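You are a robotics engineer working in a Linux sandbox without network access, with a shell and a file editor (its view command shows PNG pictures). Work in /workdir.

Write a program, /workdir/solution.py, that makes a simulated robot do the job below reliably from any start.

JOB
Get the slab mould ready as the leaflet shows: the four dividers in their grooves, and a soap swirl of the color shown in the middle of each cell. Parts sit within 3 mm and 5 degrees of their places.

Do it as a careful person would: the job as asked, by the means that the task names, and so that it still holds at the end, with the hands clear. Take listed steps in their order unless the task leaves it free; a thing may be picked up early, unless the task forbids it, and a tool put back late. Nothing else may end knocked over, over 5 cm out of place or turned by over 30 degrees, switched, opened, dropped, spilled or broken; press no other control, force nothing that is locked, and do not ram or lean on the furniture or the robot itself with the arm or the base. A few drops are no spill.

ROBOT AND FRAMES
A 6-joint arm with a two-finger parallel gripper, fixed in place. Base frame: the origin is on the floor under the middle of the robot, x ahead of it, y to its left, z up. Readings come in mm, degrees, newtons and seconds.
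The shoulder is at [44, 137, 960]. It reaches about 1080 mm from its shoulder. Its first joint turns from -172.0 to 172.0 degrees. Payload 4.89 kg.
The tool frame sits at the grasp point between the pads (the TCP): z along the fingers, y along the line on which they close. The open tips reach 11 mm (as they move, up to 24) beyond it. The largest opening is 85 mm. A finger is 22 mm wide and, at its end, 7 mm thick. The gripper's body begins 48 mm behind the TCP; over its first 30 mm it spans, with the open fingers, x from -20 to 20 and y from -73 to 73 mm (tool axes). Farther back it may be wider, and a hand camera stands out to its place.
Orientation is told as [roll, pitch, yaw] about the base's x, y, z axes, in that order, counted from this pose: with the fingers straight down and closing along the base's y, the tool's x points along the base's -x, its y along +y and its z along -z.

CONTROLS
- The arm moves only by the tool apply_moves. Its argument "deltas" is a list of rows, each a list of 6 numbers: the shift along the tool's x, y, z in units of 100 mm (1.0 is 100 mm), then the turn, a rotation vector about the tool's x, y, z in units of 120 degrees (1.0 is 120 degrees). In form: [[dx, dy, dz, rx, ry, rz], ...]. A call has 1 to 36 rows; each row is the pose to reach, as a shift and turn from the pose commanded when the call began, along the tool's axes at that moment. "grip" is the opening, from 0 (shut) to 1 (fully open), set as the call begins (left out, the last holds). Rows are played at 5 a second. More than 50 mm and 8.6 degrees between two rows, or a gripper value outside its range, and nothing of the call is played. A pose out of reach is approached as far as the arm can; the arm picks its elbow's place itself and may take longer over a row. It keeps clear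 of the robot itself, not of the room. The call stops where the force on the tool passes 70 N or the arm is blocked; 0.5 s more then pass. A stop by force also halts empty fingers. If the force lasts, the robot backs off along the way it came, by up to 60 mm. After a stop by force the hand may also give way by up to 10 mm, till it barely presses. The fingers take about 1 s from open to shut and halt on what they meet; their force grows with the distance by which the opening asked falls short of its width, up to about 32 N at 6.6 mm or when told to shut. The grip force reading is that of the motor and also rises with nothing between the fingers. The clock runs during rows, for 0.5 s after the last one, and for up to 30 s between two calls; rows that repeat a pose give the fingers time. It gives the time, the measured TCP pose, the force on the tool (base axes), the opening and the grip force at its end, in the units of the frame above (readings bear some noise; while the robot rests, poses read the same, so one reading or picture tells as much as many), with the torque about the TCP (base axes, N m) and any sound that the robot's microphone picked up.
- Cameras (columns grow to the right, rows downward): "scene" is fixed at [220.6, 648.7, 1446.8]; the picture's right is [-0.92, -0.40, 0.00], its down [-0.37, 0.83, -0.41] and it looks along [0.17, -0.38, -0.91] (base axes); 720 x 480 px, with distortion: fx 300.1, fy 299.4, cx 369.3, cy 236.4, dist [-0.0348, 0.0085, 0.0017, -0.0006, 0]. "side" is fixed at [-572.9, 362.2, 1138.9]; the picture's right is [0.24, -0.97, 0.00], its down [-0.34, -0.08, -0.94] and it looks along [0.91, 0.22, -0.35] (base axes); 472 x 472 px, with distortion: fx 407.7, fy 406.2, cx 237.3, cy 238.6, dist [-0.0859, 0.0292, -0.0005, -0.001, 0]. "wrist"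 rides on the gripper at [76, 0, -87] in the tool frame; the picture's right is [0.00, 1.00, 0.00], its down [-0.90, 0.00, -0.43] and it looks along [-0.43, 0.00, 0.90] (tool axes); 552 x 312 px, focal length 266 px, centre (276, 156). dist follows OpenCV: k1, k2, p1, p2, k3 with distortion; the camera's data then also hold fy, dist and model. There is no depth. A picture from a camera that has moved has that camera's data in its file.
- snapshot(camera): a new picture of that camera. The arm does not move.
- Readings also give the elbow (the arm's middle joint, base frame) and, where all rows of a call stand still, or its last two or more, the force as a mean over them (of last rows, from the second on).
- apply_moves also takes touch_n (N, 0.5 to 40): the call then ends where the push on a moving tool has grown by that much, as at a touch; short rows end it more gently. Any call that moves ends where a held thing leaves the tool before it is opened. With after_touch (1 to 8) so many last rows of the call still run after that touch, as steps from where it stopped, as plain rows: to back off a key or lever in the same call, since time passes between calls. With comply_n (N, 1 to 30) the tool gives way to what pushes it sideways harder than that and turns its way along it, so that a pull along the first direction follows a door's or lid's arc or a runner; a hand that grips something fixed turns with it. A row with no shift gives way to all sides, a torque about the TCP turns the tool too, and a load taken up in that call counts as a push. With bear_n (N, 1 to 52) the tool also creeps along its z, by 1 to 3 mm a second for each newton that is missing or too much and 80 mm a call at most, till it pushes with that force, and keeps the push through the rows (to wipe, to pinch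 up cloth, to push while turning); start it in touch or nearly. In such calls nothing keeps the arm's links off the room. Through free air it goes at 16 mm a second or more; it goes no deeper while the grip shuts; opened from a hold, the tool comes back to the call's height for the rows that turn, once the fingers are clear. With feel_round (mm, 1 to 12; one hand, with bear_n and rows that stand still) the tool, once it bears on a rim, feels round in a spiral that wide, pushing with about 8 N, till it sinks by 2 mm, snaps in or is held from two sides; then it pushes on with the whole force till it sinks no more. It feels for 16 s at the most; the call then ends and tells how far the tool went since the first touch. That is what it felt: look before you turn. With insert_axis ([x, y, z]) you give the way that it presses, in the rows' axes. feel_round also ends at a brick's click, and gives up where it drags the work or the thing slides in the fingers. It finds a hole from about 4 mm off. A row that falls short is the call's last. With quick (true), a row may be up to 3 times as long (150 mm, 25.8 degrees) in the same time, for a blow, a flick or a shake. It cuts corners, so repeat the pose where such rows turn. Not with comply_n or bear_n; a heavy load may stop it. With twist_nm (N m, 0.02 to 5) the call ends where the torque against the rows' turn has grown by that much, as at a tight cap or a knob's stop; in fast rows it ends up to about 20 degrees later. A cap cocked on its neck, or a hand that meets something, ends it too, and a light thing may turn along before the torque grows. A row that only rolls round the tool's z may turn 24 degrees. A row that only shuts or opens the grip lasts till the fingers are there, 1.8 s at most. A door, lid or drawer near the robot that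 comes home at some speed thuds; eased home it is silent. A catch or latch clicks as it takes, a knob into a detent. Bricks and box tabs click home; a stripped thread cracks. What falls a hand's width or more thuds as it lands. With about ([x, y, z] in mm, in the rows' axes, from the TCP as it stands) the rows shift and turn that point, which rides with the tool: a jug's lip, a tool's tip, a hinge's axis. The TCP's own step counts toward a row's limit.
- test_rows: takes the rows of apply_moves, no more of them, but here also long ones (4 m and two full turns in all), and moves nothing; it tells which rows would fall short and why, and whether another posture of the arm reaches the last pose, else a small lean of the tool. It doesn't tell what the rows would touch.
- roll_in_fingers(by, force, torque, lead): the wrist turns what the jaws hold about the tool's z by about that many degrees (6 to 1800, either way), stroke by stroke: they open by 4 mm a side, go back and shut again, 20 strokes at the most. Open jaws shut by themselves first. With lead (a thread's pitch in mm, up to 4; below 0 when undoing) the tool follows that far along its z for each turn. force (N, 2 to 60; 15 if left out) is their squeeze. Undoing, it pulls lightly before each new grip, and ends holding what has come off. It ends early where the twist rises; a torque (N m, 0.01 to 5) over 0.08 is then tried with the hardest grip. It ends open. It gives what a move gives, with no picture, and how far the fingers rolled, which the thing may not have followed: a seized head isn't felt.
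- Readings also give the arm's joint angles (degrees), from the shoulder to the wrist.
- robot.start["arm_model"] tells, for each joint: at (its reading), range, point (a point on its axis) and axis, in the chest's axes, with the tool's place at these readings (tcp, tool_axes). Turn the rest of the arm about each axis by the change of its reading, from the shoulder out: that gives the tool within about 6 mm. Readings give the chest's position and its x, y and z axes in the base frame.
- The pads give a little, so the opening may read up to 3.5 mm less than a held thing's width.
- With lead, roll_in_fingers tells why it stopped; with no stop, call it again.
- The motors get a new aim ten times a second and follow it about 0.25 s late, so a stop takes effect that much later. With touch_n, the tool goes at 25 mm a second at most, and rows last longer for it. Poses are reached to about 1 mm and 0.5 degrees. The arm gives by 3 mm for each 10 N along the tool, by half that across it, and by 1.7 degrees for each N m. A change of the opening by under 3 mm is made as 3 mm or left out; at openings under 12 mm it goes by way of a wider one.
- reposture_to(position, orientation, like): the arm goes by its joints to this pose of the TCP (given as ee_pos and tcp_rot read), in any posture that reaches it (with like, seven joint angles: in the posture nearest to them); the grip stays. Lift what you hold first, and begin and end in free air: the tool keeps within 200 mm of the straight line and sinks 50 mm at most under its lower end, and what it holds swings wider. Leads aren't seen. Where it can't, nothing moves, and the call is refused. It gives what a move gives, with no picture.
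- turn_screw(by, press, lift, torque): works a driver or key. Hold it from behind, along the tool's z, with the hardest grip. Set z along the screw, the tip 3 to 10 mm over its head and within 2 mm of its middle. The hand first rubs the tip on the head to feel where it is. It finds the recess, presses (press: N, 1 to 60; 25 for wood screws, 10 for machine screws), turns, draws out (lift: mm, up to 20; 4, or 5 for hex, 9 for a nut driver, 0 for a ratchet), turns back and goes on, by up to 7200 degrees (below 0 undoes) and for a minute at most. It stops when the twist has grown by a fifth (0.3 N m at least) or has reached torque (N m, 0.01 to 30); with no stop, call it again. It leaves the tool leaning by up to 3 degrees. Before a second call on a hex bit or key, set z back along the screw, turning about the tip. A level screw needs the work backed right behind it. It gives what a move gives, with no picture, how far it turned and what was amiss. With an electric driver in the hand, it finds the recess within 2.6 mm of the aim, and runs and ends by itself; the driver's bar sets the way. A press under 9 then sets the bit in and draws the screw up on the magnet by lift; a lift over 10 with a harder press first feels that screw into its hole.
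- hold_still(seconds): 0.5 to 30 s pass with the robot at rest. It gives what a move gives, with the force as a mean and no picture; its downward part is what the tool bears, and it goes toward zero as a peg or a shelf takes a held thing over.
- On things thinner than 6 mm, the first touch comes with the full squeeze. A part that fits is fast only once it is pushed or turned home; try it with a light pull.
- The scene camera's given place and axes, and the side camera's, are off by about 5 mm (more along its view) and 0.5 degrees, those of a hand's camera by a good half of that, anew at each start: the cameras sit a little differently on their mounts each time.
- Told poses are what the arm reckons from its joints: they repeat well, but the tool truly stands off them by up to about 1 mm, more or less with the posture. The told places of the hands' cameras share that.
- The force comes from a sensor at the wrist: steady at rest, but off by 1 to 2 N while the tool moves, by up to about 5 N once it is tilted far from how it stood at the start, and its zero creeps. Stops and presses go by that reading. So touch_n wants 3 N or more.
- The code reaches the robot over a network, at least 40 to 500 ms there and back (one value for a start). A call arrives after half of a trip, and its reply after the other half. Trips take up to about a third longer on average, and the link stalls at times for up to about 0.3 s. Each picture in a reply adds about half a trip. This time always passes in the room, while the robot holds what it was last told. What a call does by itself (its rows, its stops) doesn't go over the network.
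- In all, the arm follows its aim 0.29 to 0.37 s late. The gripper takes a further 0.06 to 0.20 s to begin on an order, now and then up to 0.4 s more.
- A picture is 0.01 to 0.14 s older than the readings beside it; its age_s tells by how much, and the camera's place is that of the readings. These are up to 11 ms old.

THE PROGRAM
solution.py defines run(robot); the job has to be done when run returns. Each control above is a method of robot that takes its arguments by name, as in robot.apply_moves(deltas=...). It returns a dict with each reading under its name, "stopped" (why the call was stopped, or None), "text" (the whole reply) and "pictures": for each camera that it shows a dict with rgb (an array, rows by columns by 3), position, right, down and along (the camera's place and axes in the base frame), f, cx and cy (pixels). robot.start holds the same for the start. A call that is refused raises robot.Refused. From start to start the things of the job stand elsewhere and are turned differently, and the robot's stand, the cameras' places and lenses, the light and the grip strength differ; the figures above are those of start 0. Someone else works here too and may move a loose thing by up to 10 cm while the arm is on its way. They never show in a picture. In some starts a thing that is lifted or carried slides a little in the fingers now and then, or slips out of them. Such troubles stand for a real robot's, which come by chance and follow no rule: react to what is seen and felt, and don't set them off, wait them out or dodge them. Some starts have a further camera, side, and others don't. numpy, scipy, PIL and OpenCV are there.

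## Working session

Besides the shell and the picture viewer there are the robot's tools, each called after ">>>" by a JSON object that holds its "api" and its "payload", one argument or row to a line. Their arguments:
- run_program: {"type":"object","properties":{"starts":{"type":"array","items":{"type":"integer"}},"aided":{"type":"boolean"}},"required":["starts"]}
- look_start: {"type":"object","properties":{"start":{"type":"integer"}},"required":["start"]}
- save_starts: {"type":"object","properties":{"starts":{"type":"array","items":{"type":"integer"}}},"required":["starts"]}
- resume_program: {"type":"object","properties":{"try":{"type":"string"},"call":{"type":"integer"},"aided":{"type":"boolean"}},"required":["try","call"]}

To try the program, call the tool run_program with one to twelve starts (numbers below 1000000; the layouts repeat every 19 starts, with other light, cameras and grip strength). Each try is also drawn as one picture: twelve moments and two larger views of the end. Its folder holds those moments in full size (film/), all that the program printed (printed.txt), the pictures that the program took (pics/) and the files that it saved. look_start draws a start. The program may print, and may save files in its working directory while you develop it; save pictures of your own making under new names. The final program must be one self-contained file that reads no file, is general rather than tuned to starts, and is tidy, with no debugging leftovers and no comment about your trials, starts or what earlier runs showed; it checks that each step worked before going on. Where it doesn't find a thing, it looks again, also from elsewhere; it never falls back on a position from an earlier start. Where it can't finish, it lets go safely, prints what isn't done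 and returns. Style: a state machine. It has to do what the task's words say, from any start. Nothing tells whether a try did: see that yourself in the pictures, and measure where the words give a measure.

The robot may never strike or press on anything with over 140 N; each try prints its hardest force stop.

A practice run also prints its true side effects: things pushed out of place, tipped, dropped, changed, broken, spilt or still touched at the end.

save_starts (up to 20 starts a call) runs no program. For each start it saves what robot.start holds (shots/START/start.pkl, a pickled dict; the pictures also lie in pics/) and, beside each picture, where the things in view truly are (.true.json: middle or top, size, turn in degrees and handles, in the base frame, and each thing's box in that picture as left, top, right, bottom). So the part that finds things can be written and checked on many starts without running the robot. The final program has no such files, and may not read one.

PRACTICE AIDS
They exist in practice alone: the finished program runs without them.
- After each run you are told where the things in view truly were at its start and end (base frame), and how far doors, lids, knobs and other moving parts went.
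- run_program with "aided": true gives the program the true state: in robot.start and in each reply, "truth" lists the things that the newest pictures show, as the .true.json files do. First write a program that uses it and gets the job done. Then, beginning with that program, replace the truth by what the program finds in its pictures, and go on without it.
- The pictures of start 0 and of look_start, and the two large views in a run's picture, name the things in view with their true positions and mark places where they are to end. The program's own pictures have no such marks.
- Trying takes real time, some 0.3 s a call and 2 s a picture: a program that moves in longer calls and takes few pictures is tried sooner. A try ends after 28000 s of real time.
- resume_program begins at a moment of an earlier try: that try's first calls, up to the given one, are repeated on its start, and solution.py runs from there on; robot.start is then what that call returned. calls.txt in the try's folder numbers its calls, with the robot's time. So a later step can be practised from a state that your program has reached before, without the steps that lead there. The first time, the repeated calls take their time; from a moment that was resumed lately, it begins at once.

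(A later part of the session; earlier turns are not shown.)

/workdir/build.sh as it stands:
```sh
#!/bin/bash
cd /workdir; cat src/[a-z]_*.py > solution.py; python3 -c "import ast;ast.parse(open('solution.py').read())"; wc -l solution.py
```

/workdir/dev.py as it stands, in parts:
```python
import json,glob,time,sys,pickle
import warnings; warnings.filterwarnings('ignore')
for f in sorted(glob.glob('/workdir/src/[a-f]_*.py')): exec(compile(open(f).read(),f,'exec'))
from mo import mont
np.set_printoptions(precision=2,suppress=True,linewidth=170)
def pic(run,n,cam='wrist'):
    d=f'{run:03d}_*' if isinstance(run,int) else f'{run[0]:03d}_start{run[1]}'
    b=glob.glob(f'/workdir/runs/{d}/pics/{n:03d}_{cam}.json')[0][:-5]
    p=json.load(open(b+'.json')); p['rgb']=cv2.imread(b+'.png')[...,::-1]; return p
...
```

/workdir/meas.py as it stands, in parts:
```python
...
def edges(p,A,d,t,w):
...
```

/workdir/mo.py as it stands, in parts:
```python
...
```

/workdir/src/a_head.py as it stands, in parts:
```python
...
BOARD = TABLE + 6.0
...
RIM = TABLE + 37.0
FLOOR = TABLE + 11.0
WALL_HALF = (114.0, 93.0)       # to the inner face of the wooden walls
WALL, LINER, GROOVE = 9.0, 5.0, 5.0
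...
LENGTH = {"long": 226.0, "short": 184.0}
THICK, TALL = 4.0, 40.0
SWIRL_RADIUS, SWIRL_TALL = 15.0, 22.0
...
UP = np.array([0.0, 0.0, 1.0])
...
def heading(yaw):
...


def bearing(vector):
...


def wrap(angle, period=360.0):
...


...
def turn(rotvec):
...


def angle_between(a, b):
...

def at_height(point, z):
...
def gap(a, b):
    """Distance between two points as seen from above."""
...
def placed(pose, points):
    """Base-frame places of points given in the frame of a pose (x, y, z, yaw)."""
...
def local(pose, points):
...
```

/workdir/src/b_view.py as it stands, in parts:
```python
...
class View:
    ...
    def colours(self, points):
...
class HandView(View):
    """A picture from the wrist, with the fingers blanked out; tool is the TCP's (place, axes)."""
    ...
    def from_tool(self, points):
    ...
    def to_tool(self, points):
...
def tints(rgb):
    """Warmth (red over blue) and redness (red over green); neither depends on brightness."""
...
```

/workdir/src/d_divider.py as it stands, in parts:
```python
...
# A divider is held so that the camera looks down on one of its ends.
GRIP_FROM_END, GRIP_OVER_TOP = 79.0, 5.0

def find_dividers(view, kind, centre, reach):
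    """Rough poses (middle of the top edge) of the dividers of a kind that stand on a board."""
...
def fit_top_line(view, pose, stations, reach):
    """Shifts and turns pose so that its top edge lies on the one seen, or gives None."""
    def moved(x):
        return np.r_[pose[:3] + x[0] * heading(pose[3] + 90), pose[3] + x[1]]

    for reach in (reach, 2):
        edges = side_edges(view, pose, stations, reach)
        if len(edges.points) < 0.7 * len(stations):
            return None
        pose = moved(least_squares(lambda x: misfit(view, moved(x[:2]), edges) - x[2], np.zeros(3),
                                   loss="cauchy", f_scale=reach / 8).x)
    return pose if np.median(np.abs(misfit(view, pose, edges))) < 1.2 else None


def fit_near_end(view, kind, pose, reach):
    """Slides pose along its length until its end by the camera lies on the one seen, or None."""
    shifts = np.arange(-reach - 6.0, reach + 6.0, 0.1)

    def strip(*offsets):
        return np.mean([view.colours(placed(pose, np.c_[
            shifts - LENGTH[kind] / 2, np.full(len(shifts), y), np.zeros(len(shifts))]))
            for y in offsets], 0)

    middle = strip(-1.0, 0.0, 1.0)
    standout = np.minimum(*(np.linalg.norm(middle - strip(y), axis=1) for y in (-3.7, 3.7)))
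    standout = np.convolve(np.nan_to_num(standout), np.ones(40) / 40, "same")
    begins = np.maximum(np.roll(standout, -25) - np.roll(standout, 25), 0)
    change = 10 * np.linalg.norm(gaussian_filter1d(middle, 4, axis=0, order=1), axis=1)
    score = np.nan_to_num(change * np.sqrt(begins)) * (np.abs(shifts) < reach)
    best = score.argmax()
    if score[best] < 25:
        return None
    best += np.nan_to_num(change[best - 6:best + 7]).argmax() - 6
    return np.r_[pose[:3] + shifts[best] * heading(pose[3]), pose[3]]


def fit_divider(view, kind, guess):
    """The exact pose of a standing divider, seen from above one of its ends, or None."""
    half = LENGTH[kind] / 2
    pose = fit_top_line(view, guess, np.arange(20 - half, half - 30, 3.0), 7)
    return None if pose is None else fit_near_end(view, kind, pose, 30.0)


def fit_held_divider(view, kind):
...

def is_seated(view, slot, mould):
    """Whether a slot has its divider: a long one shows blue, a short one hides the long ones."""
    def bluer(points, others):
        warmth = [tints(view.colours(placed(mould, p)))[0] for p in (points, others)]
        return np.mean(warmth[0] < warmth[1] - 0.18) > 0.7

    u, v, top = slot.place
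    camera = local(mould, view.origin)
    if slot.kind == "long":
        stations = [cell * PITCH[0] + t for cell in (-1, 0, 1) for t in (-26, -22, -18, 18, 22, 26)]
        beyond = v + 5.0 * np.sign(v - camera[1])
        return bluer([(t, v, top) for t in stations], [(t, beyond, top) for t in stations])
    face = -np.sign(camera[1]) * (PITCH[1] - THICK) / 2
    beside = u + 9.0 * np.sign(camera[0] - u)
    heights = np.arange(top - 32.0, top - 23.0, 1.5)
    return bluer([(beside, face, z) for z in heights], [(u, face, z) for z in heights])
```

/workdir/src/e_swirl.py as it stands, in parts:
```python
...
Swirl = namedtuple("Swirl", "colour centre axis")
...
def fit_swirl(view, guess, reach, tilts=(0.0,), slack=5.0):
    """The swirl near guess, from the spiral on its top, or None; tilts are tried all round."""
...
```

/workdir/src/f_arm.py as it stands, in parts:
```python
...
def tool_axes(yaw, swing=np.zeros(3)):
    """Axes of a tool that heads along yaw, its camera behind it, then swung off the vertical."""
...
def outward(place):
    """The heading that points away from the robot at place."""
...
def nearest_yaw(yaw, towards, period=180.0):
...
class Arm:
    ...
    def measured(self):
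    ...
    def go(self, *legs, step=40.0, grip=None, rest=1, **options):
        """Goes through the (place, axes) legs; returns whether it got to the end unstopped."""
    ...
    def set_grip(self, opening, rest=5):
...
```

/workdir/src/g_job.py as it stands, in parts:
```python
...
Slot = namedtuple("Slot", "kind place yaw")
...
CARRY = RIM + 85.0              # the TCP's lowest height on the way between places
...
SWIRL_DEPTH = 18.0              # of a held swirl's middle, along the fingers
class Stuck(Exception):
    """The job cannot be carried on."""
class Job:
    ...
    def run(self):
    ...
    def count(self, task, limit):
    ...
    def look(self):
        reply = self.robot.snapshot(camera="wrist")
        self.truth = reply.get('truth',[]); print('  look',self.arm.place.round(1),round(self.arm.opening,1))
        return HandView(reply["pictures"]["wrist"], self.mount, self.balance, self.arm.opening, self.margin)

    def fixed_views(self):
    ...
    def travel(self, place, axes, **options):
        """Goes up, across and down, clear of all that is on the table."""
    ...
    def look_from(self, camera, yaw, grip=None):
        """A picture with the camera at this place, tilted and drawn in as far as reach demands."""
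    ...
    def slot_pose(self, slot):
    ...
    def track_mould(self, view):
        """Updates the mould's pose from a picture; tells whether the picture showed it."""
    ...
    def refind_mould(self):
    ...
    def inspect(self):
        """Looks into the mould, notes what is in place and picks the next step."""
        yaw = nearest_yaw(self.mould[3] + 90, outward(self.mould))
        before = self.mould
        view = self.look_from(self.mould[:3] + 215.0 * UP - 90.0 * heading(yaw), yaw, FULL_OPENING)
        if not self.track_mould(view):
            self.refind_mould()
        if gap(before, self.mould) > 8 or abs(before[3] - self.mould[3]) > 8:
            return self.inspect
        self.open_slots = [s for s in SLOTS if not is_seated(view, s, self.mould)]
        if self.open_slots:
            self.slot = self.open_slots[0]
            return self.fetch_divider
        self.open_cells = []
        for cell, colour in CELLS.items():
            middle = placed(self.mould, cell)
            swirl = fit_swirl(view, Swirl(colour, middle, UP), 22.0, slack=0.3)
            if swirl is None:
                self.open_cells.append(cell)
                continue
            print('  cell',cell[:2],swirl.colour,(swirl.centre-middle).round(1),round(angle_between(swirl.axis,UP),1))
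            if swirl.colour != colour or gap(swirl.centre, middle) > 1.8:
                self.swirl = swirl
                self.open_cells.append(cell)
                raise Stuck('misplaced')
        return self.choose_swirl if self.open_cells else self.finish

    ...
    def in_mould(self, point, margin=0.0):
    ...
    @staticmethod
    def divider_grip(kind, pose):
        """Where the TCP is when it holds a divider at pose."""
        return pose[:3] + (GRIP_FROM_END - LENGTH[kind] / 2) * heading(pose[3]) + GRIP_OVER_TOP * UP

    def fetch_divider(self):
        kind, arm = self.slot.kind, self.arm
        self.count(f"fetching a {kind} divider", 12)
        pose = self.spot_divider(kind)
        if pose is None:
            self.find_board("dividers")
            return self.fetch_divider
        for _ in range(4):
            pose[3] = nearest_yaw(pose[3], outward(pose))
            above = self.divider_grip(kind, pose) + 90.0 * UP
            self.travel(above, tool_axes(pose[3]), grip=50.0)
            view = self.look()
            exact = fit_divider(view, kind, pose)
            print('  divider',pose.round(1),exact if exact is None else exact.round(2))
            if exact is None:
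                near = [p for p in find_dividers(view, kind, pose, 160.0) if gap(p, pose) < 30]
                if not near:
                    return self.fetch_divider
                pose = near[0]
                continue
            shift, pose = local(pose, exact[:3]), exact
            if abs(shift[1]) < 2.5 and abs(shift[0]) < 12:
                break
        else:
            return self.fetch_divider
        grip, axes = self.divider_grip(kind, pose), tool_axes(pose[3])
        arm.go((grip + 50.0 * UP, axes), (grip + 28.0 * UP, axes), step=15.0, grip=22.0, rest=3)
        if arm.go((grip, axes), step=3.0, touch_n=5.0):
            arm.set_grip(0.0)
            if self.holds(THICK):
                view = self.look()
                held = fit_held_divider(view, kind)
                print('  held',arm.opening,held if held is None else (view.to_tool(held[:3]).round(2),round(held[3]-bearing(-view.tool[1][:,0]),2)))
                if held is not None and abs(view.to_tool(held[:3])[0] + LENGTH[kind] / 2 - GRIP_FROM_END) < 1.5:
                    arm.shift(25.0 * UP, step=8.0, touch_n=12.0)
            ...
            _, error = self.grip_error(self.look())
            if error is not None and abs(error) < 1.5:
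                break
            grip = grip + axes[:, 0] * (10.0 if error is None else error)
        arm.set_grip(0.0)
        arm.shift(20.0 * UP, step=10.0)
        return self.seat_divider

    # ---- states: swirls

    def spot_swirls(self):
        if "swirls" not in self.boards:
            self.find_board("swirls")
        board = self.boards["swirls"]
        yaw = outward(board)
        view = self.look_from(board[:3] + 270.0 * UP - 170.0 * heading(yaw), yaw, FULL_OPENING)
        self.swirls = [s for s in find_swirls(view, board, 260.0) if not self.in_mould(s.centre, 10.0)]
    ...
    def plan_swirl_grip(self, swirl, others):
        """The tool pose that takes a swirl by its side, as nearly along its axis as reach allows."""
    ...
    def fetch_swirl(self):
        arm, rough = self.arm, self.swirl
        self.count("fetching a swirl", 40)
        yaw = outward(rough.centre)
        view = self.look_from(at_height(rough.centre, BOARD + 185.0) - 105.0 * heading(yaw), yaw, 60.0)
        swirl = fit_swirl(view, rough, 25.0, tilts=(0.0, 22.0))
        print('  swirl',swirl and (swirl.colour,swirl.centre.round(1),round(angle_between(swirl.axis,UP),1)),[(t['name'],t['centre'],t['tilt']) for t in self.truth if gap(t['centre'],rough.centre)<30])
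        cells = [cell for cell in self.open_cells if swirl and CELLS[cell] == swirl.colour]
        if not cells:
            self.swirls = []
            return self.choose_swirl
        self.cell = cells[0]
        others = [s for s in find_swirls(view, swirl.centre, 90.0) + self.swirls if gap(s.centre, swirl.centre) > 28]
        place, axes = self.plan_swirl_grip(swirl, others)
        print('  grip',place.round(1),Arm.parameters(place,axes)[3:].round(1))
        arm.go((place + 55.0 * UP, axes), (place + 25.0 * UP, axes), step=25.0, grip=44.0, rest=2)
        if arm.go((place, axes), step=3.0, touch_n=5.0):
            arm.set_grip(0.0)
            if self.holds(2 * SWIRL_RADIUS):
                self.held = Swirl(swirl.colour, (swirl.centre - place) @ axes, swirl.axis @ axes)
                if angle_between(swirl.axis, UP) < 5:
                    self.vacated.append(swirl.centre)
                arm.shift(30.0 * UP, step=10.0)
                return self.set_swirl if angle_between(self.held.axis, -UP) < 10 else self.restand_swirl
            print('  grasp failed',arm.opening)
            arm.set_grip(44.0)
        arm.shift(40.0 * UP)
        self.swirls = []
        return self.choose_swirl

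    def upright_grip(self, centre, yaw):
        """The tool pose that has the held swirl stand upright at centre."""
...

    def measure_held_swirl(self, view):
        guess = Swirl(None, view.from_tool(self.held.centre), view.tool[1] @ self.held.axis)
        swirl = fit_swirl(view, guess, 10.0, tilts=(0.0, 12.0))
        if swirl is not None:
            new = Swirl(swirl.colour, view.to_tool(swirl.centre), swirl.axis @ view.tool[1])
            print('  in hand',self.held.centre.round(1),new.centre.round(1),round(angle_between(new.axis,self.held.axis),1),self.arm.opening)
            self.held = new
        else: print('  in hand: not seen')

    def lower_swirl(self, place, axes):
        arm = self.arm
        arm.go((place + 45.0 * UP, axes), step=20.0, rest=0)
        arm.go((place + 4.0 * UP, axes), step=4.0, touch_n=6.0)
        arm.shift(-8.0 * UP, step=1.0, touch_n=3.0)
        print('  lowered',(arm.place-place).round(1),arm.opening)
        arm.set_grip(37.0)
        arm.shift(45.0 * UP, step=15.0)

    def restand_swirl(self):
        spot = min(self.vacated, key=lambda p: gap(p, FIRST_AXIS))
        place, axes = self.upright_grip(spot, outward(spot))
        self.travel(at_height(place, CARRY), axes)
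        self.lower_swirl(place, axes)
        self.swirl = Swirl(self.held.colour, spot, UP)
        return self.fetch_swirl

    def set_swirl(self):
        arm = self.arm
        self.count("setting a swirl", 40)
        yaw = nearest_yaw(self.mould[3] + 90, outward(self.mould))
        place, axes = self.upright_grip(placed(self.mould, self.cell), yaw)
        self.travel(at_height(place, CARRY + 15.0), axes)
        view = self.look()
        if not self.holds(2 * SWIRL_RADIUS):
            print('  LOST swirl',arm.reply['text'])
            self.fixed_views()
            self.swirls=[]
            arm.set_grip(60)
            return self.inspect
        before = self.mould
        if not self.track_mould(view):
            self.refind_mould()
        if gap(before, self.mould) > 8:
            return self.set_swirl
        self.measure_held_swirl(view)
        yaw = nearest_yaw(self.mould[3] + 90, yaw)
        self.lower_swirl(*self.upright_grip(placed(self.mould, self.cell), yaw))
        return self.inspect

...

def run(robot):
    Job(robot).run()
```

```bash
cd /workdir; python3 - <<'E'
s=open('src/d_divider.py').read()
i=s.index('def fit_near_end'); j=s.index('def is_seated')
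s=s[:i]+'''def fit_near_end(view, kind, pose, reach):
    """Slides pose along its length to where its end by the camera gives way to wood, or None."""
    shifts = np.arange(-reach - 3.0, reach + 8.0, 0.1)
    strip = np.mean([view.colours(placed(pose, np.c_[
        shifts - LENGTH[kind] / 2, np.full(len(shifts), y), np.zeros(len(shifts))]))
        for y in (-0.8, 0.0, 0.8)], 0)
    warmth = tints(strip)[0]
    fall = np.nan_to_num(gaussian_filter1d(strip[:, 2] - strip[:, 0], 3, order=1))
    ends = [k for k in range(30, len(shifts) - 80)
            if (warmth[k - 15:k - 8] > 0.3).all() and (warmth[k + 8:k + 80] < 0.25).all()]
    if not ends:
        return None
    return np.r_[pose[:3] + shifts[max(ends, key=lambda k: fall[k])] * heading(pose[3]), pose[3]]


def fit_divider(view, kind, guess):
    """The exact pose of a standing divider, seen from above one of its ends, or None."""
    half = LENGTH[kind] / 2
    pose = fit_top_line(view, guess, np.arange(20 - half, half - 30, 2.0), 7)
    return None if pose is None else fit_near_end(view, kind, pose, 30.0)


def fit_held_divider(view, kind, middle):
    """The pose of the divider in the fingers, whose top has its middle near this tool place."""
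    guess = np.r_[view.from_tool(middle), bearing(-view.tool[1][:, 0])]
    return fit_top_line(view, guess, np.arange(8.0, 62.0, 1.5) - LENGTH[kind] / 2, 5)


'''+s[j:]
s=s.replace("if len(edges.points) < 0.7 * len(stations):","if len(edges.points) < 28:")
open('src/d_divider.py','w').write(s)

s=open('src/g_job.py').read()
i=s.index("        grip, axes = self.divider_grip(kind, pose), tool_axes(pose[3])\n        arm.go((grip + 50.0"); j=s.index('    # ---- states: swirls')
s=s[:i]+'''        grip, axes = self.divider_grip(kind, pose, 70.0), tool_axes(pose[3])
        arm.go((grip + 50.0 * UP, axes), (grip + 28.0 * UP, axes), step=15.0, grip=22.0, rest=3)
        if arm.go((grip, axes), step=3.0, touch_n=5.0) and self.take_divider(pose):
            arm.shift(25.0 * UP, step=8.0, touch_n=12.0)
            return self.carry_divider
        arm.set_grip(22.0)
        arm.shift(60.0 * UP)
        return self.fetch_divider

    def take_divider(self, pose):
        """With the open fingers astride a standing divider, finds its end and shuts them on it."""
        kind, arm = self.slot.kind, self.arm
        for _ in range(3):
            exact = fit_divider(self.look(), kind, pose)
            print('  astride',pose.round(2),exact if exact is None else exact.round(2))
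            if exact is not None:
                arm.go((self.divider_grip(kind, exact), tool_axes(exact[3])), step=5.0, touch_n=5.0)
                arm.set_grip(0.0)
                place, axes = arm.measured()
                self.held = (exact[:3] - place) @ axes * [1, 0, 1]
                return self.holds(THICK)
            arm.shift(10.0 * arm.axes[:, 0], step=5.0, touch_n=5.0)
        return False

    def holds(self, width):
        return width - 2.5 < self.arm.opening < width + 2.5 and self.arm.reply["grasp_force"] > 3

    def carry_divider(self):
        """Brings the divider over the mould, its end over the wood, and sees if it has slid."""
        kind, arm = self.slot.kind, self.arm
        self.count("carrying a divider", 16)
        goal, before = self.slot_pose(self.slot), self.mould
        camera = HandView.CAMERA_PLACE + HandView.CAMERA_AXES @ self.mount[:3]
        end = self.held + [LENGTH[kind] / 2, 0.0, 0.0]
        behind = camera + (end - camera) * (85.0 - camera[2]) / (end[2] - camera[2])
        wall = placed(goal, (-LENGTH[kind] / 2 - 1.0 - WALL / 2, 0.0, 0.0))
        self.travel(at_height(wall + behind[0] * heading(goal[3]), RIM + 85.0), tool_axes(goal[3]))
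        view = self.look()
        if not self.holds(THICK):
            return self.recover
        if not self.track_mould(view):
            self.refind_mould()
        if gap(before, self.mould) > 2 or abs(before[3] - self.mould[3]) > 1:
            return self.carry_divider
        held = fit_held_divider(view, kind, self.held)
        held = None if held is None else fit_near_end(view, kind, held, 10.0)
        print('  carried',self.held.round(2),held if held is None else view.to_tool(held[:3]).round(2),self.dbg('divider'))
        if held is None or abs(view.to_tool(held[:3])[0] - self.held[0]) > 1.2:
            return self.regrip_divider
        return self.line_up_divider

    def dbg(self,name):
        p,a=self.arm.measured()
        return [(((np.array(t['centre'])-p)@a).round(1),t['tilt']) for t in self.truth if t['name'].endswith(name) and t['centre'][2]>800]

    def line_up_divider(self):
        """Brings the divider just over its grooves, in the arm's steps of 1 mm and 0.5 degrees."""
        kind, arm = self.slot.kind, self.arm
        self.count("seating a divider", 14)
        goal = self.slot_pose(self.slot)
        grip, axes = self.divider_grip(kind, goal), tool_axes(goal[3])
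        arm.go((at_height(grip, arm.place[2]), axes), step=20.0, rest=0)
        if not arm.go((grip + (RIM - FLOOR + 4.0) * UP, axes), step=5.0, touch_n=6.0):
            return self.regrip_divider
        for _ in range(4):
            view = self.look()
            if not self.holds(THICK):
                return self.recover
            if not self.track_mould(view) or gap(goal, self.slot_pose(self.slot)) > 5:
                return self.carry_divider
            held = fit_held_divider(view, kind, self.held)
            if held is None:
                return self.regrip_divider
            goal = self.slot_pose(self.slot)
            spin = round(2 * wrap(goal[3] - held[3], 180)) / 2
            foot = held[:3] + TALL * view.tool[1][:, 2]
            shift = goal[:3] - view.tool[0] - turn(spin * UP) @ (foot - view.tool[0])
            steps = [at_height(np.floor(shift) + (i, j, 0), 0.0) for i in (0, 1) for j in (0, 1)]
            step = min(steps, key=lambda s: np.hypot(*((s - shift) @ turn(UP * goal[3]))[:2] * (1, 2)))
            print('  error',local(goal,foot)[:2].round(2),round(wrap(goal[3]-held[3],180),2),step,spin,view.to_tool(held[:3]).round(2),self.dbg('divider'))
            if not spin and not step.any():
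                break
            arm.go((arm.place + step, turn(spin * UP) @ arm.axes), rest=2)
        return self.seat_divider

    def seat_divider(self):
        """Wiggles the divider into its grooves and lowers it until it stands on the floor."""
        arm = self.arm
        start = at_height(arm.place, RIM + TALL + self.held[2])
        along, across = arm.axes[:, 0], arm.axes[:, 1]
        legs = [(start + 1.2 * (a * along + b * across) - (1 + 0.6 * k) * UP, arm.axes)
                for k, a in enumerate((0, 1, -1, 0, 1, -1)) for b in (1, 1, -1, -1)]
        if arm.go(*legs, (start - 5.0 * UP, arm.axes), touch_n=16.0):
            arm.go((start - (RIM - FLOOR + 4.0) * UP, arm.axes), step=2.0, touch_n=8.0)
        proud = arm.place[2] - start[2] + RIM - FLOOR
        print('  seat depth',round(proud,1),arm.force,arm.opening)
        if not self.holds(THICK):
            return self.recover
        if abs(proud) > 2.5:
            arm.go((at_height(arm.place, CARRY + 20.0), arm.axes), step=6.0, touch_n=15.0)
            return self.regrip_divider
        arm.set_grip(16.0)
        arm.shift(40.0 * UP, step=15.0)
        return self.inspect

    def regrip_divider(self):
        """Stands the held divider on the mould's wall, which levels it, and takes it anew."""
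        kind, arm = self.slot.kind, self.arm
        self.count("taking a divider anew", 12)
        wall = np.sign(self.slot.place[:2]) * np.add(WALL_HALF, WALL / 2)
        stand = self.slot_pose(Slot(kind, (*wall, TALL), self.slot.yaw))
        grip, axes = self.divider_grip(kind, stand), tool_axes(stand[3])
        arm.go((at_height(arm.place, grip[2] + 60.0), arm.axes), (grip + 60.0 * UP, axes), step=20.0)
        arm.go((grip - 15.0 * UP, axes), step=2.0, touch_n=9.0)
        print('  stood',(arm.place-grip).round(1))
        if not self.holds(THICK):
            return self.recover
        arm.set_grip(13.0)
        arm.go((self.divider_grip(kind, stand, 70.0), axes), step=5.0)
        if not self.take_divider(stand):
            return self.recover
        arm.shift(25.0 * UP, step=10.0)
        return self.line_up_divider

    def recover(self):
        print('  LOST',self.arm.reply['text'])
        self.arm.go((at_height(self.arm.place,1000),self.arm.axes))
        self.fixed_views()
        self.look()
        print(self.truth)
        if self.open_slots: raise Stuck('lost')
        self.swirls=[]
        return self.inspect

'''+s[j:]
s=s.replace('''    def divider_grip(kind, pose):
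        """Where the TCP is when it holds a divider at pose."""
        return pose[:3] + (GRIP_FROM_END - LENGTH[kind] / 2) * heading(pose[3]) + GRIP_OVER_TOP * UP''','''    def divider_grip(kind, pose, from_end=GRIP_FROM_END):
        """Where the TCP is when it holds a divider at pose."""
        return placed(pose, (from_end - LENGTH[kind] / 2, 0.0, GRIP_OVER_TOP))''')
s=s.replace("above = self.divider_grip(kind, pose) + 90.0 * UP","above = self.divider_grip(kind, pose, 70.0) + 90.0 * UP")

s=s.replace('''                self.swirl = swirl
                self.open_cells.append(cell)
                raise Stuck('misplaced')
        return self.choose_swirl if self.open_cells else self.finish''','''                misplaced = swirl
                self.open_cells.append(cell)
        if misplaced:
            self.swirl = misplaced
            return self.fetch_swirl
        return self.choose_swirl if self.open_cells else self.finish''')
s=s.replace("        self.open_cells = []\n","        self.open_cells, misplaced = [], None\n")
s=s.replace("            print('  cell',cell[:2],swirl.colour,(swirl.centre-middle).round(1),round(angle_between(swirl.axis,UP),1))\n","            if cell==self.cell or gap(swirl.centre, middle) > 1.8: print('  cell',cell[:2],swirl.colour,(swirl.centre-middle).round(1),round(angle_between(swirl.axis,UP),1))\n")
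s=s.replace('''        self.cell = cells[0]
        others =''','''        self.cell = min(cells, key=lambda cell: gap(placed(self.mould, cell), swirl.centre))
        others =''')
s=s.replace('''        place, axes = self.plan_swirl_grip(swirl, others)
''','''        place, axes = self.plan_swirl_grip(swirl, others)
        if self.in_mould(swirl.centre):
            place, axes = at_height(swirl.centre, FLOOR + SWIRL_TALL / 2 + SWIRL_DEPTH), tool_axes(yaw)
''')
s=s.replace('''        yaw = outward(rough.centre)
        view = self.look_from(at_height(rough.centre, BOARD + 185.0)''','''        yaw = outward(rough.centre)
        if self.in_mould(rough.centre):
            yaw = nearest_yaw(self.mould[3] + 90, yaw)
        view = self.look_from(at_height(rough.centre, BOARD + 185.0)''')
s=s.replace("step=25.0, grip=44.0, rest=2)","step=25.0, grip=41.0, rest=2)")
s=s.replace("if angle_between(swirl.axis, UP) < 5:\n                    self.vacated","if angle_between(swirl.axis, UP) < 5 and not self.in_mould(swirl.centre):\n                    self.vacated")
i=s.index("    def measure_held_swirl"); j=s.index("    def restand_swirl")
s=s[:i]+'''    def measure_held_swirl(self, view):
        guess = Swirl(None, view.from_tool(self.held.centre), view.tool[1] @ self.held.axis)
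        swirl = fit_swirl(view, guess, 12.0, tilts=(0.0, 15.0), slack=0.3)
        if swirl is not None:
            new = Swirl(swirl.colour, view.to_tool(swirl.centre), swirl.axis @ view.tool[1])
            print('  in hand',self.held.centre.round(1),new.centre.round(1),round(angle_between(new.axis,self.held.axis),1),self.arm.opening,self.dbg('swirl'))
            if np.linalg.norm(new.centre - self.held.centre) > 2.5 or angle_between(new.axis, self.held.axis) > 4:
                self.held = new
        else: print('  in hand: not seen',self.dbg('swirl'))

    def lower_swirl(self, place, axes):
        arm = self.arm
        arm.go((place + 50.0 * UP, axes), step=20.0, rest=0)
        if arm.go((place + 5.0 * UP, axes), step=4.0, touch_n=5.0):
            arm.shift(-17.0 * UP, step=1.0, touch_n=3.0)
        print('  lowered',(arm.place-place).round(1),arm.opening)

    def release_swirl(self):
        self.arm.set_grip(37.0)
        self.arm.shift(45.0 * UP, step=15.0)

'''+s[j:]
s=s.replace('''        self.lower_swirl(place, axes)
        self.swirl =''','''        self.lower_swirl(place, axes)
        self.release_swirl()
        self.swirl =''')
s=s.replace('''            print('  LOST swirl',arm.reply['text'])
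            self.fixed_views()
            self.swirls=[]
            arm.set_grip(60)
            return self.inspect
''','''            return self.recover
''')
s=s.replace('''        self.lower_swirl(*self.upright_grip(placed(self.mould, self.cell), yaw))
        return self.inspect''','''        middle = placed(self.mould, self.cell)
        self.lower_swirl(*self.upright_grip(middle, yaw))
        swirl = fit_swirl(self.look(), Swirl(None, middle, UP), 12.0, slack=0.3)
        print('  standing',swirl and ((swirl.centre-middle).round(1),round(angle_between(swirl.axis,UP),1)))
        if swirl is not None and gap(swirl.centre, middle) > 1.2:
            there = arm.place + at_height(middle - swirl.centre, 3.0)
            arm.go((arm.place + 3.0 * UP, arm.axes), (there, arm.axes), step=2.0, touch_n=5.0)
            arm.shift(-7.0 * UP, step=1.0, touch_n=3.0)
        self.release_swirl()
        return self.inspect''')
s=s.replace("self.truth = reply.get('truth',[]); print('  look',self.arm.place.round(1),round(self.arm.opening,1))","self.truth = reply.get('truth',[])")
s=s.replace("def run(robot):\n","def run(robot):\n    np.set_printoptions(precision=2,suppress=True,linewidth=170)\n")
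open('src/g_job.py','w').write(s)
E
./build.sh; cat > t1.py <<'E'
from dev import *
mount=np.array([2.19,1.62,-8.41,0.38,0.06,0.17]); bal=np.array([0.943,0.983,1.087],np.float32)
for n,op in ((22,50),(27,4)):
    v=HandView(pic((5,1),n),mount,bal,op,4)
    print(fit_divider(v,'long',np.array([80.1,651,786,83.3]) if n==22 else np.array([78.5,644,786,83.3])))
mount=np.array([-3.885,0.277,-0.846,0.199,0.086,-0.141]); bal=np.array([.96,.97,1.08],np.float32)
for n in (74,95):
    v=HandView(pic(4,n),mount,bal,50,4)
    for g in find_dividers(v,'short',np.array([-60,560,0.]),200):
        g[3]=nearest_yaw(g[3],80); print(n,g,fit_divider(v,'short',g),local(g,v.origin))
E
python3 t1.py
```

```text
1220 solution.py
[ 77.85 642.3  786.    83.58]
[ 78.12 642.23 786.    83.67]
74 [-101.01  571.68  786.     79.85] [-102.55  562.31  786.     79.55] [-114.75   -3.99  191.2 ]
95 [-51.68 563.53 786.    79.7 ] [-52.86 554.6  786.    79.57] [-112.85   -5.46  193.27]
```

```bash
cd /workdir; python3 - <<'E'
s=open('src/d_divider.py').read()
s=s.replace('''    return np.r_[pose[:3] + shifts[max(ends, key=lambda k: fall[k])] * heading(pose[3]), pose[3]]
''','''    shift = shifts[max(ends, key=lambda k: fall[k])]
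    camera = local(pose, view.origin)
    # From beyond the end, the outline is that of the divider's foot.
    shift += max(shift - LENGTH[kind] / 2 - camera[0], 0.0) * TALL / camera[2]
    return np.r_[pose[:3] + shift * heading(pose[3]), pose[3]]
''')
open('src/d_divider.py','w').write(s)
s=open('src/g_job.py').read()
s=s.replace("70.0), tool_axes","END_IN_VIEW), tool_axes").replace("pose, 70.0) + 90","pose, END_IN_VIEW) + 90").replace("stand, 70.0)","stand, END_IN_VIEW)")
open('src/g_job.py','w').write(s)
s=open('src/d_divider.py').read()
s=s.replace("GRIP_FROM_END, GRIP_OVER_TOP = 79.0, 5.0","GRIP_FROM_END, END_IN_VIEW, GRIP_OVER_TOP = 79.0, 73.0, 5.0")
open('src/d_divider.py','w').write(s)
E
./build.sh; python3 t1.py
```

```text
1224 solution.py
[ 77.85 642.3  786.    83.58]
[ 78.12 642.23 786.    83.67]
74 [-101.01  571.68  786.     79.85] [-102.05  565.03  786.     79.55] [-114.75   -3.99  191.2 ]
95 [-51.68 563.53 786.    79.7 ] [-52.41 557.01 786.    79.57] [-112.85   -5.46  193.27]
```

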